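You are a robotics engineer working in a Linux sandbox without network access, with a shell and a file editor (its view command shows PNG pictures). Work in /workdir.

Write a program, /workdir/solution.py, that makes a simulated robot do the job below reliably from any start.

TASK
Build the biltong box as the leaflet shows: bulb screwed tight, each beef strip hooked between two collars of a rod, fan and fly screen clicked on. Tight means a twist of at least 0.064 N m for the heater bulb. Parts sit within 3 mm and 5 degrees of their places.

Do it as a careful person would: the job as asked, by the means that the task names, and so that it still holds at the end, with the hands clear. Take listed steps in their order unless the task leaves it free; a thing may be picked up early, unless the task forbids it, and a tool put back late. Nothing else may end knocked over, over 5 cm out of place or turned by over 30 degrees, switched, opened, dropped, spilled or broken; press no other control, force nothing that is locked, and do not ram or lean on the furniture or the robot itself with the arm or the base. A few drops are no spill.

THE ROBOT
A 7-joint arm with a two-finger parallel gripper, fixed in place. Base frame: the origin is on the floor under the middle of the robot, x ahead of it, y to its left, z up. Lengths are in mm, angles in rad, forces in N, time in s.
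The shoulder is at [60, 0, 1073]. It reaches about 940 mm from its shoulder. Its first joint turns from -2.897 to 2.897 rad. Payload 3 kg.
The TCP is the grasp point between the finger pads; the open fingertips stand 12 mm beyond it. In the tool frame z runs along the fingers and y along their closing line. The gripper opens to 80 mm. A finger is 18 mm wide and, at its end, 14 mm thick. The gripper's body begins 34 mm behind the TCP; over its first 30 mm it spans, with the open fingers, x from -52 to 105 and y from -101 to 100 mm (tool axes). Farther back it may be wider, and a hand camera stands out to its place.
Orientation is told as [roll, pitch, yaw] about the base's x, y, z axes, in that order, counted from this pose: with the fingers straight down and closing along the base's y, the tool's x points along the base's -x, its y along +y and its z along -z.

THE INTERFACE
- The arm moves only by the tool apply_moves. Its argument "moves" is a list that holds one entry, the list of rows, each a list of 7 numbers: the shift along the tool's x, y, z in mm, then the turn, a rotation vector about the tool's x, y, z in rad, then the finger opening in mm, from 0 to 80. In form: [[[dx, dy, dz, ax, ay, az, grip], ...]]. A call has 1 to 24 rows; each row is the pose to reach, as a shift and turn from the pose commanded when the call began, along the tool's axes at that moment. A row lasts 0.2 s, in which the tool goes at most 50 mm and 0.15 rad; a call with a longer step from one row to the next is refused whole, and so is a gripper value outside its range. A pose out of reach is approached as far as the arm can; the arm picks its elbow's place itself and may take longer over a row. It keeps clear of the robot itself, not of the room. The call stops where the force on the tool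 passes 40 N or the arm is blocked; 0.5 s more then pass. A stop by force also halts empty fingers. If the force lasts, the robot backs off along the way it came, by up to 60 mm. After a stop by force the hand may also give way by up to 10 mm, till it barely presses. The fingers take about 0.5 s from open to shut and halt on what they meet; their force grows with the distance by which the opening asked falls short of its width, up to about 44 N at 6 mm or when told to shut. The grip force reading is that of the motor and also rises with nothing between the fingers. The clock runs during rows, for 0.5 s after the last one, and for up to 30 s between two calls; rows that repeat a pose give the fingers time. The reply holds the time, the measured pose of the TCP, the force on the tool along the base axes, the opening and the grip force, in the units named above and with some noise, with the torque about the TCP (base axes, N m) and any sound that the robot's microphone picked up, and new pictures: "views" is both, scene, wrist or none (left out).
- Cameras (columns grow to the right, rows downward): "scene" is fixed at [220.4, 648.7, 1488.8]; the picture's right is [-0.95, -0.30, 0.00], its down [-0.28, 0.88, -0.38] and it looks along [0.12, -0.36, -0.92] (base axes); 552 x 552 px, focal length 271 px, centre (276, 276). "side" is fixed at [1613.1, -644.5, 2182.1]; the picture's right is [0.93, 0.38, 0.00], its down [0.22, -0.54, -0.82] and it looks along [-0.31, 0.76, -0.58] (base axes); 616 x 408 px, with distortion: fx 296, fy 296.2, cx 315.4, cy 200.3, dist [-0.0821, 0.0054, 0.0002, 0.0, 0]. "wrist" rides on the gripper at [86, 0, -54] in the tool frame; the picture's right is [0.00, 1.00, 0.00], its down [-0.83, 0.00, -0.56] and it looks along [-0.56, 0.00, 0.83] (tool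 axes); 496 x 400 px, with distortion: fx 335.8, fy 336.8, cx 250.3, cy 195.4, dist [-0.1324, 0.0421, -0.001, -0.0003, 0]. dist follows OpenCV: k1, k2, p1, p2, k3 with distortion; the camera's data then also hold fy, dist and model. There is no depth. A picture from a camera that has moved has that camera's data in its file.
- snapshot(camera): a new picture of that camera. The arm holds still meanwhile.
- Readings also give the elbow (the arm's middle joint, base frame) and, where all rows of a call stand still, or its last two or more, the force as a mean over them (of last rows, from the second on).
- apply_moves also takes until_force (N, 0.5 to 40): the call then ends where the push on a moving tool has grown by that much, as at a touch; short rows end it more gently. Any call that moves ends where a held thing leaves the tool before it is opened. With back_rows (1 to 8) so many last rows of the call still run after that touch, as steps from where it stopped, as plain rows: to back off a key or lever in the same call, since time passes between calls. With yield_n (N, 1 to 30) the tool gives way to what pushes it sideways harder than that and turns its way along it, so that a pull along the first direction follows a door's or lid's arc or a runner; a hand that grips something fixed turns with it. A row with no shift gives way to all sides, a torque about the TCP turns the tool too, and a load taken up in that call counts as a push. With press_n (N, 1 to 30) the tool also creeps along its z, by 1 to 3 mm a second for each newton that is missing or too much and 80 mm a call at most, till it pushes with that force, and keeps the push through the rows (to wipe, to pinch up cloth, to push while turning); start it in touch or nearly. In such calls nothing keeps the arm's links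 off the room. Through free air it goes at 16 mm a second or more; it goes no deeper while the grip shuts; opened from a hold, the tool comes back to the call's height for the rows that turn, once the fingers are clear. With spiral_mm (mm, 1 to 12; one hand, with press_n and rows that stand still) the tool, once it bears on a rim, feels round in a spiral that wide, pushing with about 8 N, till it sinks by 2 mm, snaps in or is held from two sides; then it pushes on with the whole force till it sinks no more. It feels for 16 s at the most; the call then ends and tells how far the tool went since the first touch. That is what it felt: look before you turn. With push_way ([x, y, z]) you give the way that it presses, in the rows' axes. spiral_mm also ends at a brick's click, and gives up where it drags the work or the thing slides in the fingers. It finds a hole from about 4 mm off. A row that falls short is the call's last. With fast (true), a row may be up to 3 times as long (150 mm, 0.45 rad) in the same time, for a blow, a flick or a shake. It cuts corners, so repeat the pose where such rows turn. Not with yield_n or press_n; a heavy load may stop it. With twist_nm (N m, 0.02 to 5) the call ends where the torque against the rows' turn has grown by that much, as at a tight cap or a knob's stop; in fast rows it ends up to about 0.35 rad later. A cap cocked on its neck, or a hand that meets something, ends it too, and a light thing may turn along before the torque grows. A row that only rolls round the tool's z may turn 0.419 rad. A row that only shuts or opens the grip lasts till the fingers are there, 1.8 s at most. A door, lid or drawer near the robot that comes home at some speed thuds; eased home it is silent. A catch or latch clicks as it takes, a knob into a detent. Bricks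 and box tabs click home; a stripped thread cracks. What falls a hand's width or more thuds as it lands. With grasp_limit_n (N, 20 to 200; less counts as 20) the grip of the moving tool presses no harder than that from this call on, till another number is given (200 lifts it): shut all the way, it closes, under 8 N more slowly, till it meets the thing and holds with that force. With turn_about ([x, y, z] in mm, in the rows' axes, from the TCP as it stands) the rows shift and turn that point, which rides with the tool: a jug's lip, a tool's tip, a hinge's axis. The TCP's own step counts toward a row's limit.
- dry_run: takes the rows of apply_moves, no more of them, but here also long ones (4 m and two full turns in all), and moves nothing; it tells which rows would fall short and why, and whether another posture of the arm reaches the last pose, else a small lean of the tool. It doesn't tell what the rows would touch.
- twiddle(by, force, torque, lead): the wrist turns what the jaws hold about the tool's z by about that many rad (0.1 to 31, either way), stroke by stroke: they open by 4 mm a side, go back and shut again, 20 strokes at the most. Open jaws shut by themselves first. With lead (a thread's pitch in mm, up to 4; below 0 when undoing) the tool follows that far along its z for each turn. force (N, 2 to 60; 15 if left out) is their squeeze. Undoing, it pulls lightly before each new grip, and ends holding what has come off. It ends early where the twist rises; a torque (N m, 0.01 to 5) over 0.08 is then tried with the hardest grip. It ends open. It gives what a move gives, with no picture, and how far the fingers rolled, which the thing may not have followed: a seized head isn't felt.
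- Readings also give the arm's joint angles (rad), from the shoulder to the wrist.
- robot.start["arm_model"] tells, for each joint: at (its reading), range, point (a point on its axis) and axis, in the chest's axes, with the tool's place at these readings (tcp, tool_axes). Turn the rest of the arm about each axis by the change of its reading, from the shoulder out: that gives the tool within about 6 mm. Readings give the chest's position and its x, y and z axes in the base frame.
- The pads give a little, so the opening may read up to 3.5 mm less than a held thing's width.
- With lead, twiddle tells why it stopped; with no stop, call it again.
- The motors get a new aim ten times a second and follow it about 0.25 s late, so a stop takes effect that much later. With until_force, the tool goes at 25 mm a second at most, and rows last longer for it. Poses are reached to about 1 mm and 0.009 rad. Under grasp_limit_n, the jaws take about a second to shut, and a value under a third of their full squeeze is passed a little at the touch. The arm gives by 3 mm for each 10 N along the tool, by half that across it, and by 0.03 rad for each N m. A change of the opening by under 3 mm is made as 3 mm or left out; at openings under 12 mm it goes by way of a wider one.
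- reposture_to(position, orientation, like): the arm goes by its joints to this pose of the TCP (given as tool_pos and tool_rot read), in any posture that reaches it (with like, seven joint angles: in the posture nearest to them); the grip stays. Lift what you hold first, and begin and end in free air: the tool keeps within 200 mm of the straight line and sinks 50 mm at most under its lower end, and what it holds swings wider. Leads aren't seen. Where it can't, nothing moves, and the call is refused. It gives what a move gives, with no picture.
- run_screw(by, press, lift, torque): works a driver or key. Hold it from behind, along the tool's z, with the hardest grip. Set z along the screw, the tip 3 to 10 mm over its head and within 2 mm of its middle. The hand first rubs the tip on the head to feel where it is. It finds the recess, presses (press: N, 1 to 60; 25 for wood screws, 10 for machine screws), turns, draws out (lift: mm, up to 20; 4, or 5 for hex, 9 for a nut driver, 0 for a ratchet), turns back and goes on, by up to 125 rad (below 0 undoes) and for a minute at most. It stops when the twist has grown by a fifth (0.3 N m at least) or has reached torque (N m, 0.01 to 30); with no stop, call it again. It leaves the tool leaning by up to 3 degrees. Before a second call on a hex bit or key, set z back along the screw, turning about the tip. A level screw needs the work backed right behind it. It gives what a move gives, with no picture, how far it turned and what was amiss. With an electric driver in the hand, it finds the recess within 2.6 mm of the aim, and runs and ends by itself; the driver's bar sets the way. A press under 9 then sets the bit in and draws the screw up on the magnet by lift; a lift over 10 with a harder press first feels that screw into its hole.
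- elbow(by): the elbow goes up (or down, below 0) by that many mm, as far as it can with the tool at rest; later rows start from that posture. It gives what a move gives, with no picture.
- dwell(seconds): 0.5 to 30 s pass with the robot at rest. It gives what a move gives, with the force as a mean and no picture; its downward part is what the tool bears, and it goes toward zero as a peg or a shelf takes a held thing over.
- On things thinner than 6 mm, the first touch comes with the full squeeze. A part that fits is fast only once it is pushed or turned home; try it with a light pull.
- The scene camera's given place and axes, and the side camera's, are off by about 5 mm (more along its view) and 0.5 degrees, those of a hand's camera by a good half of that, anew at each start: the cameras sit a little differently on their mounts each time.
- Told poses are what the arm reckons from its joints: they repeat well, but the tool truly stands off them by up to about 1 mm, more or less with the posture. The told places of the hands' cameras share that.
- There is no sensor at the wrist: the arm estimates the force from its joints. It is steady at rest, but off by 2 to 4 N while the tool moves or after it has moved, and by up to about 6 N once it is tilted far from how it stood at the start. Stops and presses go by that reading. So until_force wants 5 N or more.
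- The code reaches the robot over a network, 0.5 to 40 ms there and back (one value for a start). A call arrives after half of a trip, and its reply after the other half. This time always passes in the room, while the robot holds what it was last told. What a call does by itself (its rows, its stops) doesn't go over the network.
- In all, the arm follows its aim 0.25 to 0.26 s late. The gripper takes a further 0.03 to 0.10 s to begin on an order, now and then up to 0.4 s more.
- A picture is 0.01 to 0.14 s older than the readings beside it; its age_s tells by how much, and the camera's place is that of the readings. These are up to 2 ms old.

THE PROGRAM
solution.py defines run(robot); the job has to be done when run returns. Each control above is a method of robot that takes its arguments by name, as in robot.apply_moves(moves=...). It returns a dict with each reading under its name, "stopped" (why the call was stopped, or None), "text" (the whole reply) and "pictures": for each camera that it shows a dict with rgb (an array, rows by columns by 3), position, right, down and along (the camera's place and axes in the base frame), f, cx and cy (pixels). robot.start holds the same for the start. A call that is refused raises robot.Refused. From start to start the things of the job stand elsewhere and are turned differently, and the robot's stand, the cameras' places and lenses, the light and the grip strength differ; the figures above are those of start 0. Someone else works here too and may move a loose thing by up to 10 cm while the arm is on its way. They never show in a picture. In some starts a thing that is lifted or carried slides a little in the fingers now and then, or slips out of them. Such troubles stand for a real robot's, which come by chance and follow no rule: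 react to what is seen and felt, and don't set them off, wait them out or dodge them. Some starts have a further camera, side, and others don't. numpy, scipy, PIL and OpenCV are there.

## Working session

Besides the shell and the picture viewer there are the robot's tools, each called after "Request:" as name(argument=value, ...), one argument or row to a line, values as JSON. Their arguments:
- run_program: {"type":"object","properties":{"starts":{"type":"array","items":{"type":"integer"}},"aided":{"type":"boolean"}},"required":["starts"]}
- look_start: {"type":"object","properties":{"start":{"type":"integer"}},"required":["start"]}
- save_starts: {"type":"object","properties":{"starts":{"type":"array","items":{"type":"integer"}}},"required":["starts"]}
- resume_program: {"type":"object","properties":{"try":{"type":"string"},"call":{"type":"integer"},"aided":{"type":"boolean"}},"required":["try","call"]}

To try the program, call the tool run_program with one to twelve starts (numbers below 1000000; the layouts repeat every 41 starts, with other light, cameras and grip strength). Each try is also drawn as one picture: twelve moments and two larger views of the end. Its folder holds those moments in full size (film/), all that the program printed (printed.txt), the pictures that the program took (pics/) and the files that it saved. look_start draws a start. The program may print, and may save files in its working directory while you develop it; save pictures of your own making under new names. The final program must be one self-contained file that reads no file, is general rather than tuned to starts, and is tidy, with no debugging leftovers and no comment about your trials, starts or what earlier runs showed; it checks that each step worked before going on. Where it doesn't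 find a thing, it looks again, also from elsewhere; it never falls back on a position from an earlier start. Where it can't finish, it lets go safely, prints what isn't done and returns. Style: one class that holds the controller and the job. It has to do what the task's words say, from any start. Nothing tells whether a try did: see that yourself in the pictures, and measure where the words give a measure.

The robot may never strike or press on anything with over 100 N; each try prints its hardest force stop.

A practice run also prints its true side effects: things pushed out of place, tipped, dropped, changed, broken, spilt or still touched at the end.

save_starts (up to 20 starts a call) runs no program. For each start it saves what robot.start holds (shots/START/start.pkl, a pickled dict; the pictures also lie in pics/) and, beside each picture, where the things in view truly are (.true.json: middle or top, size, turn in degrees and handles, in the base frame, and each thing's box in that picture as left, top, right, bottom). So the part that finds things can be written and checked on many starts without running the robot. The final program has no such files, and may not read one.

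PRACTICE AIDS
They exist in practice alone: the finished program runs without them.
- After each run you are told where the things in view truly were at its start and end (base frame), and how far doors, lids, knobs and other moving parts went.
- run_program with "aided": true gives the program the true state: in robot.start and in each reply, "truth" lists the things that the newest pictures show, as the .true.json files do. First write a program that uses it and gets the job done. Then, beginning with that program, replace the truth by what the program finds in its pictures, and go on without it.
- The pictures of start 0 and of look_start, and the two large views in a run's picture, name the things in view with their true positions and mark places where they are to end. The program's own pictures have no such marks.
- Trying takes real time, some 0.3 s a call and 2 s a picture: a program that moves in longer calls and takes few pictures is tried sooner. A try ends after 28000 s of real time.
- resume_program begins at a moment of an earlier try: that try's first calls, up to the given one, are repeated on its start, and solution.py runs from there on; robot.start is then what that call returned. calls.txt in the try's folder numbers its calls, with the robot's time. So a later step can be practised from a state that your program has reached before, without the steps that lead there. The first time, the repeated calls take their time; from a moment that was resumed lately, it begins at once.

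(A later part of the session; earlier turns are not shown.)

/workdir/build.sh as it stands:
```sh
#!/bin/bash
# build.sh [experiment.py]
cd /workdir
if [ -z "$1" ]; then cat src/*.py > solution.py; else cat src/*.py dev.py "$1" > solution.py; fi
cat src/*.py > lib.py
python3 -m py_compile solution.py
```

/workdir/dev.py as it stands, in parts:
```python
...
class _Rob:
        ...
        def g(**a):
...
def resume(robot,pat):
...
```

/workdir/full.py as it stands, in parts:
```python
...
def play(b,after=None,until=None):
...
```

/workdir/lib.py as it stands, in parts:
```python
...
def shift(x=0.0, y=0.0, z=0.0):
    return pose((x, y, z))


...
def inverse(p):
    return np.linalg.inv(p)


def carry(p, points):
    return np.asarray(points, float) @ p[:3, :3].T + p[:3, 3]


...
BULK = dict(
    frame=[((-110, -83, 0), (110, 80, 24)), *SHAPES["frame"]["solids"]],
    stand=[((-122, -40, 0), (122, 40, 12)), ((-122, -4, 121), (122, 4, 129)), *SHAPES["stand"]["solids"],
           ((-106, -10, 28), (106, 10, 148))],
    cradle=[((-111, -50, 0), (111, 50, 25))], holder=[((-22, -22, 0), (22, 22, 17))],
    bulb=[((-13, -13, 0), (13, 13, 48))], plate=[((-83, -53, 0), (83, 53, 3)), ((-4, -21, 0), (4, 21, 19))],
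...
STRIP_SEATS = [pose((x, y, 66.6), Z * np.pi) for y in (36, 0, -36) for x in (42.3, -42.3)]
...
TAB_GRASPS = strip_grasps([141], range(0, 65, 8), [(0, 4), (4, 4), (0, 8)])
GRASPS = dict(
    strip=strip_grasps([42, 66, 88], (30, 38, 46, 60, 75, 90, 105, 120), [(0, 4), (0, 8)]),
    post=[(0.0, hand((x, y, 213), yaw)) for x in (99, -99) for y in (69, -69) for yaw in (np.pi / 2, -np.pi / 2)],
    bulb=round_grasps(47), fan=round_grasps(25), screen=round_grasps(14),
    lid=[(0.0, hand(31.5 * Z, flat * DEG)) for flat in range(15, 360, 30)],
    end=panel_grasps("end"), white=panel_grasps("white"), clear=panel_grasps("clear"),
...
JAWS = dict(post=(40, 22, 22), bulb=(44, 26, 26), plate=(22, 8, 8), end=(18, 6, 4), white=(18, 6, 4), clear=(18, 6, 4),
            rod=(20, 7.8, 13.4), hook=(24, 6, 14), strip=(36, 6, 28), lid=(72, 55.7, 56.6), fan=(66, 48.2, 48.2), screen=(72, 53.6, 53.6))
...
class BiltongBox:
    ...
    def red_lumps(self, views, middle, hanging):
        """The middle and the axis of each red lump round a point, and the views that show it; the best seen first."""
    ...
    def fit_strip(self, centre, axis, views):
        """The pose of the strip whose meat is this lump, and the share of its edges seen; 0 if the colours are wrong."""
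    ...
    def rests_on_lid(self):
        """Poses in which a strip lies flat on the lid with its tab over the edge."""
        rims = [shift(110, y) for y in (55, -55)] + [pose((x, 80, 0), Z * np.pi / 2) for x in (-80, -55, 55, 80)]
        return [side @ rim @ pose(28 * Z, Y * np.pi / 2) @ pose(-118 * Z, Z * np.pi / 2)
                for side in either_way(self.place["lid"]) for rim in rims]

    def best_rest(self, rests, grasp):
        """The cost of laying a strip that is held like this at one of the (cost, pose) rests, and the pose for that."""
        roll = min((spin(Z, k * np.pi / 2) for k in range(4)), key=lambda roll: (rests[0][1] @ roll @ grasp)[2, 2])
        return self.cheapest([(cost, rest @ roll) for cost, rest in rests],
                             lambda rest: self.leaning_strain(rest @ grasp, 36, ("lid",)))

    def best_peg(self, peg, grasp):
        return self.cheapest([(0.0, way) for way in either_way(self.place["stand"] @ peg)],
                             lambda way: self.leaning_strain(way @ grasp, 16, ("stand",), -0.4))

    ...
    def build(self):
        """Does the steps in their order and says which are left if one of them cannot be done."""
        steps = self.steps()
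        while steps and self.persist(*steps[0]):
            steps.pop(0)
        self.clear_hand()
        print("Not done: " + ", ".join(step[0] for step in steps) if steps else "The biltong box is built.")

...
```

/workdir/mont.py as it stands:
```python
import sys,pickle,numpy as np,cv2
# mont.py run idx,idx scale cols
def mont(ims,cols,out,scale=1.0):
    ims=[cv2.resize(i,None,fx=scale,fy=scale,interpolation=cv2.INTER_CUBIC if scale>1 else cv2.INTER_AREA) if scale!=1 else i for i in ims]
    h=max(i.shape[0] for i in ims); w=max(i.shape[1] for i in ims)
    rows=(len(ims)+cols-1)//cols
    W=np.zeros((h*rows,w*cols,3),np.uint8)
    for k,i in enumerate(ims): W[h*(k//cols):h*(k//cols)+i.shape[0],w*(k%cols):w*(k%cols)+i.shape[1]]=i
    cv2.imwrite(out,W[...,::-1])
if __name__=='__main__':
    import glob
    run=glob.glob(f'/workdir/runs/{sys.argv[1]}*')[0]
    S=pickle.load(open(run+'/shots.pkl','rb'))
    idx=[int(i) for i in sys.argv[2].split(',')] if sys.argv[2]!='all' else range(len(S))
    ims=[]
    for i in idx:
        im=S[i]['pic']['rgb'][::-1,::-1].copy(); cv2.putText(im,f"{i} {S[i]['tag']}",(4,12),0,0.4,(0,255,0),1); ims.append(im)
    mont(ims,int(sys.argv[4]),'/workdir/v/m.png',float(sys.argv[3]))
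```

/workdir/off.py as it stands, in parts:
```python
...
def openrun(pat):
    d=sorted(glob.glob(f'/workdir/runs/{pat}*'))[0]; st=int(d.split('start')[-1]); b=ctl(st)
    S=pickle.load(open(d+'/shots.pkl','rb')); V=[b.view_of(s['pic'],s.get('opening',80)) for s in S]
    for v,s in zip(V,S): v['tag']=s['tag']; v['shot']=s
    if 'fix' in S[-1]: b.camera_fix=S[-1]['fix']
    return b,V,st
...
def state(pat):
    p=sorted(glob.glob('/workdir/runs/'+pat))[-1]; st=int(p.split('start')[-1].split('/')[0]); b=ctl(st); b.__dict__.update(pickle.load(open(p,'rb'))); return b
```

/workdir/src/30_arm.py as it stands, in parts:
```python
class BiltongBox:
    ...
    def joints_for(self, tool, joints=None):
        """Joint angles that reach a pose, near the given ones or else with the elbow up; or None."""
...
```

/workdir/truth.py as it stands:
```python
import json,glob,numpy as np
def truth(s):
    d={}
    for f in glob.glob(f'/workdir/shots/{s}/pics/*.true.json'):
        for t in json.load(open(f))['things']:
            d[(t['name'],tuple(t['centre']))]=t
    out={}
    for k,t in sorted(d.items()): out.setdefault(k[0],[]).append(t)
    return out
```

```bash
cd /workdir && cat src/70_job.py src/90_tmp.py
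```

```text
    # ------------------------------------------------------------------ the steps of the leaflet

    def set_bulb(self):
        self.take("bulb", GRASPS["bulb"])
        self.lift()
        seat = self.bring(BULB_SEATS, 36)
        self.come_over(seat @ shift(z=135))
        self.feel(self.holding_at(seat @ shift(z=25)), 15)
        self.picture()
        self.lower_into(seat, 8, 200)
        self.release(36)
        return self.sits("bulb")

    def tighten_bulb(self):
        """Screws the bulb down in strokes short enough for the hand to stay clear of the posts."""
        grasp = hand(47.5 * Z)
        seat = min(BULB_SEATS, key=lambda s: abs(self.twist(self.place["frame"] @ s @ grasp)[0]))
        home = self.locate("frame", self.heading(self.place["frame"] @ seat @ grasp)) @ seat @ grasp
        self.grip = 36.0
        self.travel(self.hover(home, 135))
        if not self.feel(home, 15):
            raise Trouble("the hand met something on its way to the bulb")
        stops = 0
        for _ in range(60):
            self.go(home @ spin(Z, -0.3))
            self.reply = self.robot.twiddle(by=0.58, force=15, torque=0.078, lead=2.5)
            self.resync()
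            self.st("tw")
            self.grip = max(34.0, self.reply["opening"])
            stops = stops + 1 if "twist" in (self.reply["stopped"] or "") else 0
            if stops == 3 or self.reply["stopped"] and not stops:
                break
        self.go(home)
        self.jaws(44)
        self.feel(self.hover(home, 45), 15)
        self.goal = self.place["bulb"] = home @ inverse(grasp) @ shift(z=-6.5)
        return self.sits("bulb") and stops == 3

    def right_plate(self):
        """Rests the plate on the lid's ring to take it anew with the hand upright."""
        upright = hand(17.5 * Z, yaw_of(inverse(self.held) @ pose(turn=FINGERS_DOWN)))
        lid = self.locate("lid", self.azimuth(self.place["lid"][:3, 3]), 0.0, 260.0)
        rest = min((lid @ pose(28 * Z, Z * k * np.pi / 6) for k in range(12)),
                   key=lambda where: self.strain(where @ upright, 22) + self.strain(self.holding_at(where), 22))
        self.come_over(rest @ shift(z=35))
        self.lower_into(rest, 6, 83)
        self.origin = rest
        self.unload()
        self.jaws(22)
        self.go(shift(z=4) @ self.aim, rest @ shift(z=4) @ upright)
        if not self.grasp("plate", rest, upright):
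            raise Trouble("the plate could not be taken anew")
        self.lift()

    def slide_frame(self, trouble, **options):
        """Slides the frame to where it gives less trouble, if that is worth it. False if it is left where it is."""
        self.grip = 80.0
        frame = self.locate("frame", self.azimuth(self.place["frame"][:3, 3]))
        goal = self.plan_shove("frame", trouble, **options)[1]
        if goal is not None:
            handles = [(part, frame @ seat) for part, seat in self.handles]
            usable = [h for h in handles if self.best_grasp(*h, GRASPS[h[0]], JAWS[h[0]][0], ("frame",))[0] < 40]
            self.shove("frame", goal, *(usable + handles[-1:])[0])
        return goal is not None

    def clear_plate(self):
        """Slides the frame aside if its posts leave no room to take the plate."""
        self.slide_frame(lambda frame: self.best_grasp("plate", self.place["plate"], GRASPS["plate"], 22)[0]
                         + self.best_seat("plate", either_way(PLATE_SEAT), hand(17.5 * Z, np.pi / 2), 22)[0])

    def frame_trouble(self, frame):
        """How hard it is to get at the seats of panels and strips, and at the rods, with the frame at this pose."""
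        if any(self.stretch(frame @ seat @ hand((147 + ENTRIES["hook"]) * Z)) > STRETCH for seat in STRIP_SEATS):
            return np.inf
        total = 2 * max(0.0, 430 - self.span("frame", frame)[0])
        for kind, _, side in PANELS:
            if total < np.inf:
                total += self.cheapest(GRASPS[kind], lambda g: self.best_seat(kind, either_way(side), g, 16)[0])[0]
        return total

    def set_frame_right(self):
        """Slides the frame to where its seats are within reach, if it has to."""
        for _ in range(3):
            if not self.slide_frame(self.frame_trouble):
                break
        return self.frame_trouble(self.place["frame"]) < np.inf

    def lay_plate(self):
        seats = either_way(PLATE_SEAT)
        self.clear_plate()
        self.take("plate", GRASPS["plate"])
        self.lift()
        if self.best_seat("plate", seats, inverse(self.held), 22)[0] > REGRASP:
            self.right_plate()
        seat = self.bring(seats, 22, back=20.0, height=420.0)
        self.come_over(seat @ shift(z=160))
        self.feel(self.holding_at(seat @ shift(z=14)), 15)
        self.lower_into(seat, 4.5, 83)
        self.release(22)
        self.handles = [("plate", PLATE_SEAT), self.handles[-1]]
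        return self.sits("plate")

    def locate_panel(self, name, slot):
        """The pose of a panel in the rack."""
        self.grip = 80.0
        for _ in range(3):
            rack = self.place["rack"]
            top = carry(rack, (0, slot, 170))
            views = self.look(top, 300, yaw_of(rack) + 90 * DEG, 55 * DEG)
            views += self.look(top, 230, self.azimuth(top) + wrap(yaw_of(rack) - self.azimuth(top), np.pi), 65 * DEG)
            seen, share = self.refit("rack", rack, views)
            if share < ENOUGH["rack"]:
                self.search("rack")
                continue
            self.place["rack"] = seen
            for along in (0, 7, -7):
                guesses = (seen @ shift(along, slot) @ spin(X, lean, 12 * Z) for lean in (0, -0.03, 0.03))
                where, share = max((self.refit(name, guess, views, (10, 2, 0, 0.03, 0, 0.02)) for guess in guesses),
                                   key=lambda pair: pair[1])
                if share >= ENOUGH[name]:
                    return where
        raise Trouble(f"the {name} panel was not found")

    def panel_ways(self, kind, where, grasps):
        """The costs of taking a panel straight to its seat, and by way of the rack's nearest slot."""
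        where = self.on_table(where) @ SAG
        straight = self.best_grasp(kind, where, grasps, 18)[0]
        if straight < REGRASP:
            return straight, np.inf
        nearest = self.best_grasp(kind, self.place["rack"] @ shift(y=NEAR_SLOT) @ SAG, grasps, 18)[0]
        return straight, REGRASP + nearest + self.best_grasp(kind, where, GRASPS[kind], 18)[0]

    def rack_trouble(self, panels, grasps, rack):
        """How hard it is to get at these panels with the rack at this pose."""
        total = 0.0
        for (kind, slot, _), options in sorted(zip(panels, grasps), key=lambda pair: -pair[0][1]):
            if total < np.inf:
                total += min(self.panel_ways(kind, rack @ shift(y=slot), options))
        return total

    def clear_way_for_rack(self, trouble):
        """Slides the lid aside if it stands where the rack is badly needed. Gives the pose for the rack, or None."""
        least, goal = self.plan_shove("rack", trouble)
        ideal, wanted = self.plan_shove("rack", trouble, ("lid",)) if least > 70 else (least, goal)
        if ideal < least - 25 and wanted is not None:
            swept = self.footprint("rack", wanted, between(self.place["rack"], wanted, 0.5))
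            lid = self.locate("lid", self.azimuth(self.place["lid"][:3, 3]), 0.0, 260.0)
            aside = self.plan_shove("lid", lambda _: 10 * max(0.0, 8 - self.gap(swept, self.place.keys() - {"lid"})))[1]
            if aside is not None:
                self.shove("lid", aside, "lid", lid)
                goal = self.plan_shove("rack", trouble)[1]
        return goal

    def ease_out(self, slot):
        """Starts the held panel out of its slot, leaning toward the rack's middle so that it cannot jam there."""
        start, bearing = self.aim, self.force[2]
        self.origin = self.on_table(self.origin) @ spin(X, 0.015 * np.sign(slot), 12 * Z)
        self.go(*(self.holding_at(self.origin @ shift(z=rise)) for rise in (2, 4, 22)), step=6)
        self.trace("weight", self.force[2] - bearing)
        if self.force[2] < bearing - 5:
            views = [self.picture()]
            stayed, lifted = (self.fit(self.shapes["rack"], shift(z=rise) @ self.place["rack"], views,
                                       (5, 5, 2, 0.03, 0, 0.03), 8)[1] for rise in (0, 22))
            self.trace("eased", stayed, lifted)
            if lifted > stayed:
                self.feel(start, 12, 3)
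                self.release(18)
                raise Trouble("the rack came up with the panel")

    def take_panel(self, index):
        """Draws a panel out of the rack, which is first slid within reach. False if it must be taken anew."""
        (name, slot, _), *rest = panels = self.panels[index:]
        self.place.pop(name, None)
        self.stock_rack(panels)
        grasps = [self.seated(kind, either_way(side), 16) for kind, _, side in panels]
        for chances in (2, 1, 0):
            where = self.locate_panel(name, slot)
            goal = self.clear_way_for_rack(partial(self.rack_trouble, panels, grasps)) if chances else None
            if goal is None:
                break
            self.shove("rack", goal, name, where)
        straight, detour = self.panel_ways(name, where, grasps[0])
        grasp = self.choose(name, self.on_table(where) @ SAG, grasps[0] if straight <= detour else GRASPS[name], 18)
        self.travel(shift(z=33) @ where @ grasp)
        if not self.grasp(name, where, grasp):
            raise Trouble(f"the {name} panel could not be picked up")
        self.stock_rack(rest)
        self.ease_out(slot)
        way, self.origin = self.way_out_of_rack(), self.place["rack"] @ shift(y=slot)
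        self.go(*way)
        return straight <= detour

    def slide_in_panel(self, index):
        name, _, side = self.panels[index]
        if not self.take_panel(index):
            self.origin, self.panels[index] = self.place["rack"] @ shift(y=NEAR_SLOT), (name, NEAR_SLOT, side)
            self.put_back()
            self.take_panel(index)
        seat = self.bring(either_way(side), 14, back=70.0)
        self.travel(self.hover(self.holding_at(seat), 228))
        self.slide_down(seat, 200)
        self.release(16)
        if name == "white":
            self.handles = [(name, side)]
        return self.sits(name)

    def stock_rack(self, panels):
        """Notes which panels stand in the rack."""
        self.shapes["rack"] = rack_model(panels)
        self.bulk["rack"] = rack_bulk(panels)

    def lay_rod(self, seat):
        seats = either_way(seat)
        if "rod" not in self.place and self.spare_rods:
            self.place["rod"] = self.place["cradle"] @ self.spare_rods.pop(0)
        self.take("rod", GRASPS["rod"])
        handle = inverse(self.place["cradle"]) @ self.aim
        goal = self.plan_shove("cradle", lambda cradle: self.strain(cradle @ handle, 12, ("cradle",)) + sum(
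            self.best_grasp("rod", cradle @ rod, GRASPS["rod"], 20)[0] for rod in self.spare_rods))[1]
        if goal is not None:
            self.drag("cradle", goal)
            self.origin = self.aim @ self.held
        self.lift()
        rolled = [self.held @ spin(X, roll * DEG, ROD_HEIGHT * Z) for roll in range(-36, 37, 3)]
        held = self.cheapest([(abs(held[1, 2]) / DEG * 0.5, held) for held in rolled],
                             lambda held: self.best_seat("rod", seats, inverse(held), 16)[0])[1]
        if held is None:
            notch = max((self.place["cradle"] @ shift(y=y) for y in (36, -36)), key=partial(apart, self.place["frame"]))
            self.origin = pose(notch[:3, 3], self.origin[:3, :3])
            raise Trouble("the rod has to be taken anew where there is more room")
        self.origin, self.held = self.holding_at(self.origin) @ held, held
        seat = self.bring(seats, 16)
        self.come_over(seat @ shift(z=42))
        self.stir(seat @ shift(z=37.5), 99, 1.7, 1.0, 6.0)
        self.lower_into(seat, 7, 99)
        self.release(16)
        return self.sits("rod")

    def hang_strip(self, index):
        seats, free = [STRIP_SEATS[index]], (6, 3, 0.5, 0.05, 0.02, 0.05)
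        self.bulk["stand"] = BULK["stand"][:-1] + [carry(peg, box) for peg in self.pegs[index + 1:] for box in BULK["hook"]]
        self.grip = 80.0
        for again in (False, True):
            if again:
                self.search("stand")
            where = self.place["stand"] @ self.pegs[index]
            views = self.look(carry(where, 130 * Z), 200, yaw_of(where) - 60 * DEG, 50 * DEG)
            where, share = max((self.refit("hook", way, views, free) for way in either_way(where)), key=lambda pair: pair[1])
            if share >= ENOUGH["hook"]:
                break
        else:
            return self.rehang_strip(index)
        self.place.pop("hook", None)
        grasps = self.seated("hook", seats, 20)
        grasp = self.choose("hook", where, grasps, 24)
        self.travel(self.within_reach(where @ grasp @ shift(z=-60)))
        where = self.refit("hook", where, views + [self.picture()], free)[0]
        self.go(self.within_reach(where @ grasp @ shift(z=-60)))
        if not self.grasp("hook", where, grasp):
            raise Trouble("the strip could not be picked up")
        self.unhook(self.origin)
        seat = self.bring(seats, 20)
        self.come_over(seat @ shift(y=15, z=ENTRIES["hook"]))
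        self.hook_on(seat)
        self.release(20)
        return self.sits("hook")

    def put_on_lid(self):
        self.grip = 80.0
        self.locate("frame", self.azimuth(self.place["frame"][:3, 3]))
        seats = either_way(shift(z=216))
        self.take("lid", self.seated("lid", seats, 66))
        self.lift()
        seat = self.goal = self.place["frame"] @ self.best_seat("lid", seats, inverse(self.held), 66)[1]
        self.come_over(seat @ shift(z=14))
        self.lower_into(seat, 3.5, 100)
        self.release(72)
        if not self.sits("lid"):
            return False
        self.place["lid"], self.ceiling = seat, 300.0
        return True

    def over_vent(self, height):
        """Looks at the lid and gives the pose at this height over its middle."""
        heading = self.azimuth(self.place["lid"][:3, 3])
        return pose(carry(self.locate("lid", heading, 25.0, 150.0), height * Z), Z * heading)

    def set_on_vent(self, name):
        self.take(name, GRASPS[name])
        self.lift()
        self.snaps = 0
        seat = self.goal = self.over_vent(VENT_HEIGHTS[name])
        self.come_over(seat @ shift(z=16))
        self.stir(seat @ shift(z=9), 200, 1.7, 1.0, 2.5)
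        self.lower_into(seat, 5, 200)
        self.release(72)
        return self.sits(name)

    def click_home(self, name):
        """Presses on the rim of the fan or the screen with both fingertips till it snaps in."""
        self.grip = 80.0
        top = self.over_vent(VENT_HEIGHTS[name] + self.bulk[name][0][1][2])
        self.grip = JAWS[name][1] - 16
        self.travel(top @ hand(24 * Z))
        self.feel(top @ hand(6 * Z), 6, 2)
        self.st("touch", (inverse(top) @ self.tool)[2, 3] - 12)
        while not self.snaps and self.force[2] < 36 and self.aim[2, 3] > top[2, 3] - 6:
            if not self.move(*[shift(z=-1.0) @ self.aim] * 3):
                break
        self.st("pushed", (inverse(top) @ self.tool)[2, 3] - 12)
        self.go(top @ hand(40 * Z), step=10)
        return self.snaps > 0

    # ------------------------------------------------------------------ the job

    def steps(self):
        """Each step's name, its work, the thing that it moves and the boxes that it fills in the frame or the lid."""
        def panel(index, label):
            kind, _, side = PANELS[index]
            return label, partial(self.slide_in_panel, index), kind, [("frame", carry(side, BULK[kind][0]))]

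        def rod(index, seat):
            ends = [("frame", carry(way, ((101, -7, 11), (112, 7, 24)))) for way in either_way(seat)]
            return f"rod {index + 1}", partial(self.lay_rod, seat), "rod", ends

        return [("finding the parts", self.survey, None, []),
                ("the bulb", self.set_bulb, "bulb", []), ("tightening the bulb", self.tighten_bulb, None, []),
                ("the drip plate", self.lay_plate, "plate", [("frame", ((-83, -53, 24), (83, 53, 77)))]),
                ("bringing the frame within reach", self.set_frame_right, None, []),
                panel(0, "end panel 1"), panel(1, "end panel 2"), panel(2, "the back panel"),
                *(rod(k, seat) for k, seat in enumerate(ROD_SEATS)),
                *((f"strip {k + 1}", partial(self.hang_strip, k), "hook", []) for k in range(len(STRIP_SEATS))),
                panel(3, "the front panel"), ("the lid", self.put_on_lid, "lid", []),
                ("the fan", partial(self.set_on_vent, "fan"), "fan", [("lid", ((-21, -21, 28), (21, 21, 50)))]),
                ("clicking the fan home", partial(self.click_home, "fan"), None, []),
                ("the fly screen", partial(self.set_on_vent, "screen"), "screen", []),
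                ("clicking the fly screen home", partial(self.click_home, "screen"), None, [])]

    def persist(self, label, work, name, rooms):
        """Tries a step till its check shows that it worked. False if it never does."""
        for _ in range(5):
            self.goal = None
            try:
                if self.disturbed("frame"):
                    self.set_frame_right()
                done = work() is not False
            except (Trouble, self.robot.Refused) as trouble:
                print(f"{label}: {trouble}")
                self.trace("TROUBLE", label, trouble)
                self.clear_hand()
                done = name is not None and self.sits(name)
            if done:
                for whole, corners in rooms:
                    self.built_in(whole, *np.sort(corners, axis=0))
                return True
        return False

    def build(self):
        """Does the steps in their order and says which are left if one of them cannot be done."""
        steps = self.steps()
        while steps and self.persist(*steps[0]):
            steps.pop(0)
        self.clear_hand()
        print("Not done: " + ", ".join(step[0] for step in steps) if steps else "The biltong box is built.")

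    def note_reply(self): pass
    def trace(self,*a): pass
    def st(self,*a): pass
```

```bash
cd /workdir && cat dev.py off.py t40.py S ed.py
```

```text
import pickle as _pk, time as _time, os as _os
_LOG=open('log.txt','w')
def log(*a):
    print(*[fmt(x) if getattr(x,"shape",0)==(4,4) else (round(float(x),2) if isinstance(x,(float,np.floating)) else x) for x in a],file=_LOG,flush=True)
np.set_printoptions(precision=2,suppress=True,linewidth=170)
def fmt(p): return f"{p[:3,3].round(2)} yaw {np.degrees(yaw_of(p)):.2f} z {p[:3,2].round(4).tolist()}"
class _Rob:
    def __init__(s,r): s.r=r; s.start=r.start; s.Refused=r.Refused; s.n=0; s.drops=[]
    def __getattr__(s,k):
        f=getattr(s.r,k)
        def g(**a):
            s.n+=1
            if k=='apply_moves' and s.drops and s.b.load==s.drops[0][0] and np.abs(np.array(a['moves'][0])[:,:6]).max()>1e-3:
                rows=a['moves'][0]; left=s.drops[0][1]
                if left<len(rows):
                    rows=[list(r) for r in rows[:left+2]]
                    for r in rows[left:]: r[6]=JAWS[s.b.load][0]
                    s.drops.pop(0); s.last=dict(f(**dict(a,moves=[rows])),stopped='DROPPED: the held thing left the tool'); return s.last
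                s.drops[0]=(s.drops[0][0],left-len(rows))
            s.last=f(**a); return s.last
        return g
class Dev(BiltongBox):
    shots=[]; tag=''
    def __init__(self,robot): super().__init__(_Rob(robot)); self.robot.b=self
    def trace(self,*a): log(f'[{self.robot.n} p{len(self.shots)-1}]',*a)
    def view_of(self,shot,opening):
        v=super().view_of(shot,opening); self.shots.append(dict(tag=self.tag,pic=shot,opening=opening,fix=self.camera_fix.copy(),place=dict(self.place),load=self.load,held=self.held,fits=[])); v['idx']=len(self.shots)-1; return v
    def fit(self,shape,where,views,*a,**k):
        r=super().fit(shape,where,views,*a,**k)
        for v in views:
            if 'idx' in v and len(self.shots[v['idx']]['fits'])<14: self.shots[v['idx']]['fits'].append((shape,r[0],np.packbits(v['free'])))
        return r
    def picture(self):
        v=super().picture()
        if self.load:
            key=dict(end='end panel',white='white back',clear='clear front',hook='beef',strip='beef',post='x',plate='drip',lid='box lid',bulb='heater bulb',rod='hanging rod',fan='round fan',screen='fly screen')[self.load]
            mid=dict(end=112,white=112,clear=112,hook=88,strip=88,plate=9.5,lid=14,bulb=26,rod=17.6,fan=14.7,screen=6.5)[self.load]
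            exp=carry(self.tool@self.held,mid*Z); T=[np.array(t['centre'])-exp for t in self.robot.last.get('truth',[]) if key in t['name']]
            if T: self.trace('TRUE',self.load,min(T,key=np.linalg.norm)@self.tool[:3,:3])
        return v
    def note_reply(self):
        if 'sound' in self.reply['text'] or 'heard' in self.reply['text'] or (self.reply['stopped'] and 'changed by' not in self.reply['stopped']): self.trace('NOTE',self.reply['stopped'],self.said())
        if 'limit' in (self.reply['stopped'] or '') or 'leant' in self.reply['text']: self.trace('HIT',self.tool,self.reply['joint angles'],self.reply['elbow'],self.force)
    def save(self): _pk.dump(self.shots,open('shots.pkl','wb'))
    def st(self,*a):
        r=self.reply; m=inverse(self.aim)@self.tool
        self.trace(*a,'z',self.tool[2,3]-740,'F',np.array(r['contact_force']),'T',np.array(r['ft_torque']),'op',r['opening'],r['finger_force'],'q3',r['joint angles'][2],(r['stopped'] or '')[:34],self.said())
    def said(self):
        keep=[l for l in self.reply['text'].split('\n') if not l.startswith(('joints allow','stopped in','mean force','time_s','tool_','contact_f','ft_tor','opening','finger_f','joint ang','elbow','chest'))]
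        return ' | '.join(keep)[:400]
    def dump(self,name):
        _pk.dump({k:v for k,v in self.__dict__.items() if k not in('robot','reply')},open(f'state_{name}_{self.robot.n}.pkl','wb')); self.trace('DUMP',name)
    def load(self,path):
        self.__dict__.update(_pk.load(open(path,'rb')))
def resume(robot,pat):
    import glob
    b=Dev.__new__(Dev); b.robot=_Rob(robot); b.robot.b=b; b.reply=robot.start; path=sorted(glob.glob('/workdir/runs/'+pat))[-1]; b.load(path)
    b.robot.n=int(path.split('_')[-1][:-4])
    b.shapes={'rack':b.shapes['rack'],**{k:(dict(v,solids=b.shapes[k]['solids']) if k in('frame','lid') else v) for k,v in SHAPES.items()}}; b.bulk={**BULK,**{k:b.bulk[k] for k in ('frame','rack','lid')}}
    b.__dict__.setdefault('homes',{k:[v] for k,v in b.__dict__.get('home',{}).items()}); b.__dict__.setdefault('left',{k:b.place[k] for k in ['frame',*b.homes]}); b.homes.setdefault('frame',[b.place['frame']]); b.__dict__.setdefault('handles',[('post',np.eye(4))])
    b.__dict__.setdefault('barred',[]); b.__dict__.setdefault('fallen',None); b.__dict__.setdefault('pegs',[shift(x=37*k-92.5) for k in range(6)])
    if 'tool_pos' not in b.reply: b.reply=b.robot.dwell(seconds=0.5)
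    return b
_go=Dev.go
def _g(self,*t,**k):
    try: _go(self,*t,**k)
    except Trouble: self.trace('SHORT',t[-1],'AT',self.tool,self.reply['joint angles']); raise
Dev.go=_g
from lib import *
import pickle,glob
from mont import mont
from truth import truth
from scipy.optimize import minimize
np.set_printoptions(precision=2,suppress=True,linewidth=170)
def fmt(p): return f"{p[:3,3].round(2)} yaw {np.degrees(yaw_of(p)):.2f} z {p[:3,2].round(4).tolist()}"
class R: pass
def ctl(start):
    r=R(); r.start=pickle.load(open(f'/workdir/shots/{start%41 if start%41<20 else 0}/start.pkl','rb')); return BiltongBox(r)
def openrun(pat):
    d=sorted(glob.glob(f'/workdir/runs/{pat}*'))[0]; st=int(d.split('start')[-1]); b=ctl(st)
    S=pickle.load(open(d+'/shots.pkl','rb')); V=[b.view_of(s['pic'],s.get('opening',80)) for s in S]
    for v,s in zip(V,S): v['tag']=s['tag']; v['shot']=s
    if 'fix' in S[-1]: b.camera_fix=S[-1]['fix']
    return b,V,st
def tp(t): return pose([*t['centre'][:2],740],Z*t['yaw']*DEG)
def draw(b,v,items,scale=2,crop=False):
    im=cv2.resize(v['rgb'].astype(np.uint8),None,fx=scale,fy=scale,interpolation=cv2.INTER_CUBIC); al=[]
    for shape,where in items:
        pts=b.visible_edges(shape,where,v)[0]
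        if not len(pts): continue
        m=b.match_edges(shape,where,v,1.5); px=b.project(v,carry(where,pts)); ok=(m['weight']>0)&(np.abs(np.sum(px*m['normal'],1)-m['goal'])<0.9); al.append(px)
        for p,o in zip(px,ok): cv2.circle(im,tuple(np.round(((p+.5)*scale-.5)*16).astype(int)),14,(0,255,0) if o else (255,0,255),-1,cv2.LINE_AA,4)
    if crop and al:
        c=(np.vstack(al).max(0)+np.vstack(al).min(0))/2*scale; x=int(np.clip(c[0]-crop/2,0,im.shape[1]-crop)); y=int(np.clip(c[1]-crop/2,0,im.shape[0]-crop)); im=im[y:y+crop,x:x+crop]
    return im[::-1,::-1].copy()
def dims(b,build,x0,where,views,free=(30,30,0,0,0,.5),span=3.0,rounds=3):
    x=np.array(x0,float)
    def score(x,w,sig):
        sh=build(*x); t=n=0
        for v in views:
            m=b.match_edges(sh,w,v,2.5)
            if m:
                r=np.sum(b.project(v,carry(w,m['points']))*m['normal'],1)-m['goal']; t+=np.sum(m['weight']*np.exp(-.5*(r/sig)**2)); n+=len(r)
        return t/max(n,1)
    for k in range(rounds):
        where,q=b.fit(build(*x),where,views,free,4)
        for i in range(len(x)):
            g=np.linspace(-1,1,13)*span/2.5**k; sc=[score(x+d*np.eye(len(x))[i],where,1.0) for d in g]; x[i]+=g[np.argmax(sc)]
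    where,q=b.fit(build(*x),where,views,free,3)
    return x,where,q
def state(pat):
    p=sorted(glob.glob('/workdir/runs/'+pat))[-1]; st=int(p.split('start')[-1].split('/')[0]); b=ctl(st); b.__dict__.update(pickle.load(open(p,'rb'))); return b
from off import *
import re,time
for run,st,index,p,c in (('050_start46','strip1',2,91,(772,29,797)),('050_start18','strip2',3,133,(467,463,800)),('050_start47','strip0',1,74,(664,359,749)),('050_start47','strip0',1,99,(615,315,749)),('050_start50','strip0',1,72,(586,243,792)),('048_start15','rod2',0,74,(626,297,748))):
    b,V,_=openrun(run); s=state(run+'/state_'+st+'*'); b.bulk=s.bulk
    b.place={k:v for k,v in V[p]['shot']['place'].items()}
    b.bulk['frame']=b.bulk['frame']+[((101*s_,-43,185),(112*s_,43,199)) if s_>0 else ((-112,-43,185),(-101,43,199)) for s_ in (1,-1)]
    b.bulk["stand"] = BULK["stand"][:-1] + [carry(peg, box) for peg in b.pegs[index + 1:] for box in BULK["hook"]]
    hanging=[b.place['frame']@x for x in STRIP_SEATS[:index]]+[b.place['stand']@q for q in b.pegs[index+1:]]
    w,q=b.fit_strip(*b.red_lumps(V[p-4:p+1],np.array(c,float),hanging)[0])
    print(run,p,round(q,2),'foot',carry(inverse(b.place['frame'])@w,29*Z),'tab',carry(inverse(b.place['frame'])@w,141*Z))
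    for nm,G,op in (('tab',TAB_GRASPS,24),('tab',TAB_GRASPS,18),('meat',GRASPS['strip'],36),('meat',GRASPS['strip'],22)):
        t=time.time(); c_,g=b.strip_grasp(w,G,op)
        print('   ',nm,op,round(c_,1),None if g is None else (g[:3,3],round(np.degrees(np.arccos(-g[2,2]))),'closing',g[:3,1],'tilt',round(np.degrees(np.arccos(-(w@g)[2,2]))),b.joints_for(w@g)[4:]),round(time.time()-t,1))
#!/usr/bin/env python3
# S run [start,..] : one line per step
import sys,glob,re
for d in sorted(glob.glob(f'/workdir/runs/{sys.argv[1]}*'),key=lambda d:int(d.split('start')[-1])):
    if len(sys.argv)>2 and d.split('start')[-1] not in sys.argv[2].split(','): continue
    print('==',d.split('/')[-1]); out=[]
    for l in open(d+'/log.txt'):
        m=re.match(r'\[(\d+) p(-?\d+)\] (.*)',l)
        if not m: continue
        t=m[3]; w=t.split()
        v=re.search(r'\[([^\]]*)\]',t); v=[float(x) for x in v[1].split()] if v and re.fullmatch(r'[-\d. e+]*',v[1]) else None
        if w[0]=='DUMP': print(' ',w[1]+'@'+m[1],' '.join(out)); out=[]
        elif w[0]=='chose': out.append(f'c{float(w[2]):.0f}')
        elif w[0]=='took': out.append('g'+re.search(r'op \S+ (\d+)',t)[1])
        elif w[0]=='sits': out.append(f'sits{w[2]}({",".join(f"{x:.0f}" for x in v)})p{m[2]}')
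        elif w[0] in('seat','mouth'): out.append(f'{w[0]}{float(w[2]):.1f}')
        elif w[0] in('bottom','down','hung','touch'): out.append(f'{w[0]}{float(w[1]):.1f}')
        elif w[0]=='pushed': out.append(f'pushed{float(w[1]):.1f}/{v[2]:.0f}N')
        elif w[0]=='held':
            if abs(float(w[4]))>1.6 or abs(float(w[5]))>2.3 or float(w[3])<0.4: out.append(f'HELD({w[2]},{w[3]},{w[4]},{w[5]})p{m[2]}')
        elif w[0]=='shove':
            if v and any(v) or 'yaw' not in t or abs(float(re.search(r'yaw (\S+)',t)[1]))>1: out.append('SHOVE '+w[1]+' '+w[2]+str(v)+(re.search(r'yaw (\S+)',t) or [0,''])[1])
        elif w[0]=='tw':
            if 'stopped' in t: out.append('tw'+re.search(r'rolled: (\S+)',t)[1])
        elif w[0] in('missed','TROUBLE','GAVE','NOTE','unhook','hook') and not (w[0]=='hook' and w[1]!='on'): out.append(f'<{m[1]} p{m[2]} '+t.replace('stopped in ','').replace('; the commanded pose is now the measured one','')[:85].strip()+'>')
        elif w[0]=='strip': out.append(f'FOUND{w[1]}v{max(v):.2f}'+re.findall(r'\[[^\]]*\]',t)[1].replace(' ',',').replace(',,',',')+'up'+t.split()[-1].strip(']')+f'p{m[2]}')
        elif w[0] in('draw','lay','by'): out.append(w[0].upper()+(w[2] if w[0]=='by' else w[1] if w[0]=='lay' else ''))
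        elif w[0]=='eased': out.append(f'eased{w[1]}/{w[2]}')
        elif w[0]=='ELBOW': out.append(f'E{float(w[1]):.0f}' if w[1][0]!='[' else 'E')
        elif w[0]=='weight': out.append(f'w{float(w[1]):.0f}')
        elif w[0]=='calibrated': out.append('cal'+w[1])
        elif w[0]=='red': out.append('red'+str(v))
    if out: print('  ...',' '.join(out))
def sub(f,a,b,n=1):
    f='/workdir/src/'+f; s=open(f).read(); assert s.count(a)>=1,(f,a); open(f,'w').write(s.replace(a,b) if n==0 else s.replace(a,b,n))
def cut(f,a,b,new):
    f='/workdir/src/'+f; s=open(f).read(); i=s.index(a); j=len(s) if b is None else s.index(b,i); open(f,'w').write(s[:i]+new+s[j:])
```

```bash
cd /workdir && ./build.sh && cat > t41.py <<'E'
from off import *
import re,time
for run,st,index,p,c in (('050_start46','strip1',2,91,(772,29,797)),('050_start18','strip2',3,133,(467,463,800)),('050_start47','strip0',1,74,(664,359,749)),('050_start47','strip0',1,99,(615,315,749)),('050_start50','strip0',1,72,(586,243,792)),('048_start15','rod2',0,74,(626,297,748))):
    b,V,_=openrun(run); s=state(run+'/state_'+st+'*'); b.bulk=s.bulk
    b.place={k:v for k,v in V[p]['shot']['place'].items()}
    b.bulk['frame']=b.bulk['frame']+[((101*s_,-43,185),(112*s_,43,199)) if s_>0 else ((-112,-43,185),(-101,43,199)) for s_ in (1,-1)]
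    b.bulk["stand"] = BULK["stand"][:-1] + [carry(peg, box) for peg in b.pegs[index + 1:] for box in BULK["hook"]]
    hanging=[b.place['frame']@x for x in STRIP_SEATS[:index]]+[b.place['stand']@q for q in b.pegs[index+1:]]
    w,q=b.fit_strip(*b.red_lumps(V[p-4:p+1],np.array(c,float),hanging)[0])
    for k in ('hook','strip'): b.place.pop(k,None)
    print(run,p,round(q,2),'foot',carry(inverse(b.place['frame'])@w,29*Z),'tab',carry(inverse(b.place['frame'])@w,141*Z))
    t=time.time()
    peg = shift(x=max(37 * index - 110, -84))
    tab_grasps = [(cost + b.best_peg(peg, grasp)[0], grasp) for cost, grasp in TAB_GRASPS]
    print('  tabgrasps',len(tab_grasps),sum(c<np.inf for c,_ in tab_grasps),round(time.time()-t,1)); t=time.time()
    by_tab = partial(b.strip_grasp, grasps=tab_grasps, opening=JAWS["hook"][0])
    costs = [by_tab(rest)[0] for rest in b.rests_on_lid()]
    print('  rests',np.round(costs),round(time.time()-t,1)); t=time.time()
    by_meat = partial(b.strip_grasp, opening=JAWS["strip"][0], grasps=GRASPS["strip"],then=lambda grasp: b.best_rest(list(zip(costs, b.rests_on_lid())), grasp)[0])
    for nm,f in (('tab',by_tab),('meat',by_meat)):
        t=time.time(); c_,g=f(w)
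        print('   ',nm,round(c_,1),None if g is None else (g[:3,3],round(np.degrees(np.arccos(-g[2,2]))),'closing',g[:3,1],'tilt',round(np.degrees(np.arccos(-(w@g)[2,2]))),b.joints_for(w@g)[4:]),round(time.time()-t,1))
E
time python3 t41.py
```

```text
050_start46 91 0.64 foot [-126.    -13.31    1.46] tab [-111.76  -48.08  106.97]
  tabgrasps 216 184 3.1
  rests [ inf  inf  92. 111. 180. 185.  inf  71.  inf  inf  inf  inf] 1.2
    tab inf None 0.1
    meat inf None 0.2
050_start18 133 0.62 foot [25.01 91.19  1.07] tab [ 24.33  78.61 112.36]
  tabgrasps 216 174 2.1
  rests [ inf  inf 215. 231. 257. 261. 200. 181.  inf  inf  inf  inf] 0.7
    tab inf None 0.3
    meat 340.7 (array([-0.  , -6.93, 92.  ]), 60, 'closing', array([-1.,  0.,  0.]), 'tilt', 54, array([ 0.85,  1.14, -2.41])) 0.4
050_start47 74 0.69 foot [210.95 -29.55   2.41] tab [128.56  45.61  12.73]
  tabgrasps 216 210 4.7
  rests [270.  inf 205. 218. 277. 283.  74.  41. 149.  inf  inf  inf] 2.0
    tab inf None 0.0
    meat 156.5 (array([ 0.  ,  6.93, 62.  ]), 120, 'closing', array([-1.,  0.,  0.]), 'tilt', 35, array([0.72, 0.48, 1.23])) 0.2
050_start47 99 0.81 foot [208.41 -94.99   2.28] tab [125.33 -20.66  13.11]
  tabgrasps 216 210 4.5
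  rests [270.  inf 205. 218. 277. 283.  inf  41. 149.  inf  inf  inf] 1.9
    tab inf None 0.1
    meat inf None 0.1
050_start50 72 0.84 foot [172.11   0.41   3.7 ] tab [110.38  12.46  96.37]
  tabgrasps 216 202 2.5
  rests [295. 288.  inf 195. 186. 196.  inf  72.  inf  inf  inf  inf] 1.4
    tab inf None 0.3
    meat 139.9 (array([-4.,  0., 66.]), 90, 'closing', array([-0., -1.,  0.]), 'tilt', 57, array([1.14, 0.94, 0.42])) 0.3
048_start15 74 0.85 foot [-154.94   34.47    4.27] tab [-246.6   -29.4    12.17]
  tabgrasps 216 204 4.4
  rests [259.  inf 207. 219. 274. 277.  inf 140.  inf 119.  inf  inf] 1.8
    tab inf None 0.0
    meat inf None 0.1
real	0m57.039s
user	0m52.904s
sys	0m3.099s
```

```bash
cd /workdir && ls runs | tail -30 && ls runs/050_start47 runs/050_start46 runs/050_start18 | grep state && ./S 050 18,46,47 | cut -c1-700 | tail -40; cat full.py
```

```text
040_start18
041_start18
042_start18
043_start16
044_start16
045_start16
046_start14
046_start15
046_start18
046_start4
047_start4
048_start15
048_start18
048_start4
048_start41
048_start42
048_start43
049_start43
050_start15
050_start18
050_start44
050_start45
050_start46
050_start47
050_start48
050_start49
050_start50
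050_start51
050_start52
050_start53
state_bulb_73.pkl
state_panel0_240.pkl
state_panel1_299.pkl
state_panel2_402.pkl
state_plate_188.pkl
state_reach_201.pkl
state_rod0_430.pkl
state_rod1_474.pkl
state_rod2_508.pkl
state_strip0_539.pkl
state_strip1_570.pkl
state_strip2_686.pkl
state_survey_48.pkl
state_tight_145.pkl
state_bulb_69.pkl
state_panel0_263.pkl
state_panel1_290.pkl
state_panel2_354.pkl
state_plate_192.pkl
state_reach_214.pkl
state_rod0_379.pkl
state_rod1_403.pkl
state_rod2_427.pkl
state_strip0_459.pkl
state_strip1_490.pkl
state_survey_44.pkl
state_tight_139.pkl
state_bulb_73.pkl
state_panel0_232.pkl
state_panel1_258.pkl
state_panel2_287.pkl
state_plate_187.pkl
state_reach_190.pkl
state_rod0_313.pkl
state_rod1_339.pkl
state_rod2_364.pkl
state_strip0_394.pkl
state_survey_48.pkl
state_tight_143.pkl
  reach@201 SHOVE frame 26.34[31.98, 0.18, 0.0]0.06 c4
  panel0@240 SHOVE rack 207.56[0.0, -42.0, 0.0]-12.00 SHOVE rack 207.56[0.0, -42.0, 0.0]-12.00 c16 c11 g31 w-0 bottom-0.1 sits0.57(0,0,-0)p35
  panel1@299 SHOVE rack 180.08[-0.36, -2.17, -0.01]-0.44 SHOVE rack 180.08[-0.36, -2.17, -0.01]-0.44 c17 SHOVE rack 180.07[-0.11, -2.29, -0.04]-0.35 SHOVE rack 180.07[-0.11, -2.29, -0.04]-0.35 c15 c27 E32 g32 w-2 mouth0.1 mouth-0.3 bottom0.3 sits0.59(1,0,-0)p43
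  panel2@402 SHOVE rack 152.76[-1.03, -1.21, -0.03]0.02 SHOVE rack 152.76[-1.03, -1.21, -0.03]0.02 c70 SHOVE rack 152.7[-0.96, -0.95, -0.04]0.03 SHOVE rack 152.7[-0.96, -0.95, -0.04]0.03 c70 c57 g31 w1 bottom1.0 SHOVE rack 70.75[-0.36, -1.13, -0.03]-0.08 SHOVE rack 70.75[-0.36, -1.13, -0.03]-0.08 c7 SHOVE rack 70.8[-0.36, -1.17, 0.03]-0.19 SHOVE rack 70.8[-0.36, -1.17, 0.03]-0.19 c10 c9 g32 w-4 bottom0.1 sits0.73(-0,0,0)p57
  rod0@430 c8 g31 SHOVE cradle 52.36[0.0, 42.0, 0.0]16.00 E76 seat-0.0 sits0.79(-0,0,-1)p61
  rod1@474 c8 c9 <440 p63 missed rod row 15: the force on the tool changed by as much as was asked; the command> c9 E96 <449 p64 missed rod row 16: the force on the tool changed by as much as was asked; the command> c13 g32 seat-0.4 sits0.78(-0,-0,-1)p68
  rod2@508 c11 c16 g31 seat-0.1 sits0.65(-0,-0,-1)p75
  strip0@539 c19 g20 HELD(0.27,0.62,2.43,2.71)p78 hung0.0 sits0.44(1,0,-0)p80
  strip1@570 c19 g21 HELD(0.42,0.45,-1.15,2.45)p84 hung-0.6 sits0.47(-0,1,0)p85
  strip2@686 c1 g21 <585 p87 NOTE row 6: the held thing left the tool heard: thud> <585 p87 TROUBLE strip 3 the hook slipped out of the fingers> E42 E54 FOUND4v0.71[625.31,312.99,811.13]upp101 BY23.29 E69 g31 HELD(0.3,0.32,2.33,-3.11)p102 hung-0.6 c1 g21 HELD(0.27,0.62,2.29,1.9)p105 hung-0.1 sits0.37(-0,0,0)p107
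  ... c1 g21 <701 p109 NOTE row 12: the held thing left the tool heard: thud> <701 p109 TROUBLE strip 4 the hook slipped out of the fingers> E37 FOUND3v0.52[468.24,462.55,796.86]upp123 FOUND2v0.44[468.68,461.68,792.31]upp123 E40 E35 FOUND3v0.51[467.97,462.44,796.7,]upp133 FOUND2v0.41[468.58,461.48,791.28]upp133 FOUND3v0.56[467.67,462.48,797.71]upp143 DRAW <817 p143 NOTE row 15: the force on the tool passed its limit at 51 N (the readings are from af> <817 p143 TROUBLE strip 4 the arm was held up: row 15: the force on the tool passed its limit a> E48 FOUND3v0.50[469.73,461.86,797.22]up0.99p157 FOUND2v0.41[469.54,461.21,792.5,]upp157 FOUND3v0.49[469.56,461.93,797.,]up0.99p167 FOUND2v0.37[469.6
== 050_start46
  survey@44 E40 cal0.88 red[0.56, 0.28]
  bulb@69 c0 g18 seat5.4 sits0.95(-0,-0,-0)p17
  tight@139 tw0.314 tw0.035 tw0.035 sits0.97(-0,0,-0)p19
  plate@192 c12 g38 seat0.1 g38 <166 p23 NOTE row 4: the held thing left the tool> <166 p23 TROUBLE the drip plate the plate slipped out of the fingers> c19 g38 seat-1.4 sits0.88(1,-0,-0)p28
  reach@214 SHOVE frame 43.77[-0.42, 41.94, 0.0]4.01 c1
  panel0@263 SHOVE rack infNone SHOVE rack 207.91[-0.0, -42.0, 0.0]-16.00 SHOVE lid 24.7[0.0, 21.0, 0.0]-16.00 c1 SHOVE rack 207.91[-0.0, -42.0, 0.0]-16.00 c11 c10 g38 w-2 bottom0.1 sits0.56(0,-0,0)p40
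  panel1@290 c25 E31 g37 w-2 bottom0.4 sits0.43(0,0,0)p44
  panel2@354 c55 g38 w-7 eased0.77/0.23 bottom0.2 SHOVE rack 68.12[-0.48, -3.94, -0.05]3.55 c6 c6 g37 w-2 bottom-0.1 sits0.75(-0,-0,1)p53
  rod0@379 c2 g38 SHOVE cradle 35.3[0.0, 42.0, 0.0]0.00 seat0.1 sits0.75(0,1,-1)p57
  rod1@403 c2 g38 seat-0.2 sits0.79(-0,-0,-1)p61
  rod2@427 c8 g38 seat-0.1 sits0.73(0,-1,-1)p65
  strip0@459 c34 g21 HELD(0.39,0.68,3.97,1.38)p68 hung0.5 sits0.56(-0,2,0)p70
  strip1@490 c22 g21 hung0.3 sits0.71(-1,1,1)p75
  ... E33 c7 E58 g24 <509 p77 NOTE row 17: the held thing left the tool heard: thud> <509 p77 TROUBLE strip 3 the hook slipped out of the fingers> E43 E59 FOUND3v0.33[770.3,,25.04,789.73]up0.94p91 FOUND2v0.26[762.68,23.26,796.4,]up0.99p91 FOUND1v0.41[691.96,49.23,819.69]up-0.99p91 FOUND3v0.43[,705.18,-151.79,753.41]up-0.14p91 E56 E58 FOUND3v0.34[769.16,24.95,786.41]up0.95p101 FOUND2v0.36[763.33,25.09,786.33]upp101 FOUND1v0.42[691.71,49.44,820.81]up-0.99p101 FOUND2v0.56[,763.64,-164.74,741.24]up0.08p101 E64 E36 FOUND3v0.33[769.83,29.16,789.77]up0.96p111 <630 p111 TROUBLE strip 3 the fallen strip is out of reach> E38 E34 FOUND3v0.34[772.,,25.06,795.31]up0.94p125 FOUND2v0.32[762.5,,24.69,786.88
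== 050_start47
  survey@48 E30 cal0.84 E31 red[0.24, 0.61] E43
  bulb@73 c0 g16 HELD(0.05,0.87,2.63,1.48)p14 seat5.9 sits0.97(0,0,-0)p17
  tight@143 tw0.332 tw0.017 tw0.035 sits0.97(-0,-0,-0)p19
  plate@187 c19 g40 HELD(0.44,0.96,4.0,-0.7)p22 E34 seat-0.5 g39 seat5.3 seat-1.4 sits0.8(0,0,1)p26
  reach@190 
  panel0@232 SHOVE rack 42.63[10.5, -21.0, 0.0]-20.00 c4 c3 g40 w-1 mouth-1.1 bottom-0.8 sits0.54(0,0,-0)p33
  panel1@258 c3 g40 w-1 bottom-0.9 sits0.52(0,0,0)p37
  panel2@287 c24 g40 w-3 mouth-1.0 bottom-0.5 sits0.75(-0,0,1)p41
  rod0@313 c2 g40 HELD(0.59,0.59,2.68,1.48)p43 HELD(0.6,0.58,2.8,1.24)p44 seat-0.8 sits0.8(1,0,-2)p45
  rod1@339 c2 g40 seat-0.7 sits0.8(0,0,-2)p49
  rod2@364 c8 g39 HELD(0.53,0.69,2.77,1.89)p51 seat-4.1 sits0.7(1,0,-2)p53
  strip0@394 c22 g23 HELD(0.59,0.59,-0.88,2.65)p57 hung-0.8 sits0.52(-1,1,0)p58
  ... c22 g23 <409 p60 NOTE row 12: the held thing left the tool heard: thud> <409 p60 TROUBLE strip 2 the hook slipped out of the fingers> E34 E38 E31 FOUND5v0.68[664.09,359.24,748.5,]up0.09p74 DRAW E48 E39 FOUND4v0.83[614.85,310.44,748.34]up0.09p84 g18 LAY41.63 <510 p85 TROUBLE strip 2 the arm was held up: it fell short> E125 E152 E32 E40 E47 FOUND4v0.80[615.12,314.9,748.69]upp99 DRAW <574 p99 NOTE row 4: the arm was blocked (forearm on something outside) the forearm leant on s> E52 E48 FOUND4v0.81[615.39,314.9,748.8,]up0.09p109 <615 p109 NOTE row 4: the arm was blocked (forearm on something outside) the forearm leant on s> <615 p109 missed strip row 4: the arm was blocked (forearm on some
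TAGS='survey bulb tight plate reach panel0 panel1 panel2 rod0 rod1 rod2 strip0 strip1 strip2 strip3 strip4 strip5 panel3 lid fan fanclick screen screenclick'.split()
def play(b,after=None,until=None):
    S=list(zip(TAGS,b.steps()))
    if after: S=S[TAGS.index(after)+1:]
    try:
        for n,st in S:
            b.tag=n
            if not b.persist(*st): print('GAVE UP',n); b.trace('GAVE UP'); break
            b.dump(n)
            if n==until: break
        else: print('DONE')
        b.clear_hand()
    finally: b.save()
```

```bash
cd /workdir && cat > mk.sh <<'E'
#!/bin/bash
# mk.sh RUNDIR TAG UNTIL [python line]
cd /workdir
cat full.py > exp_r.py
cat >> exp_r.py <<F
def run(robot):
    b=resume(robot,'$1/state_$2_*')
    $4
    play(b,after='$2',until='$3')
F
./build.sh exp_r.py; ls runs/$1 | grep "state_$2_"
E
chmod +x mk.sh && ./mk.sh 050_start47 strip0 strip2
```

```text
state_strip0_394.pkl
```

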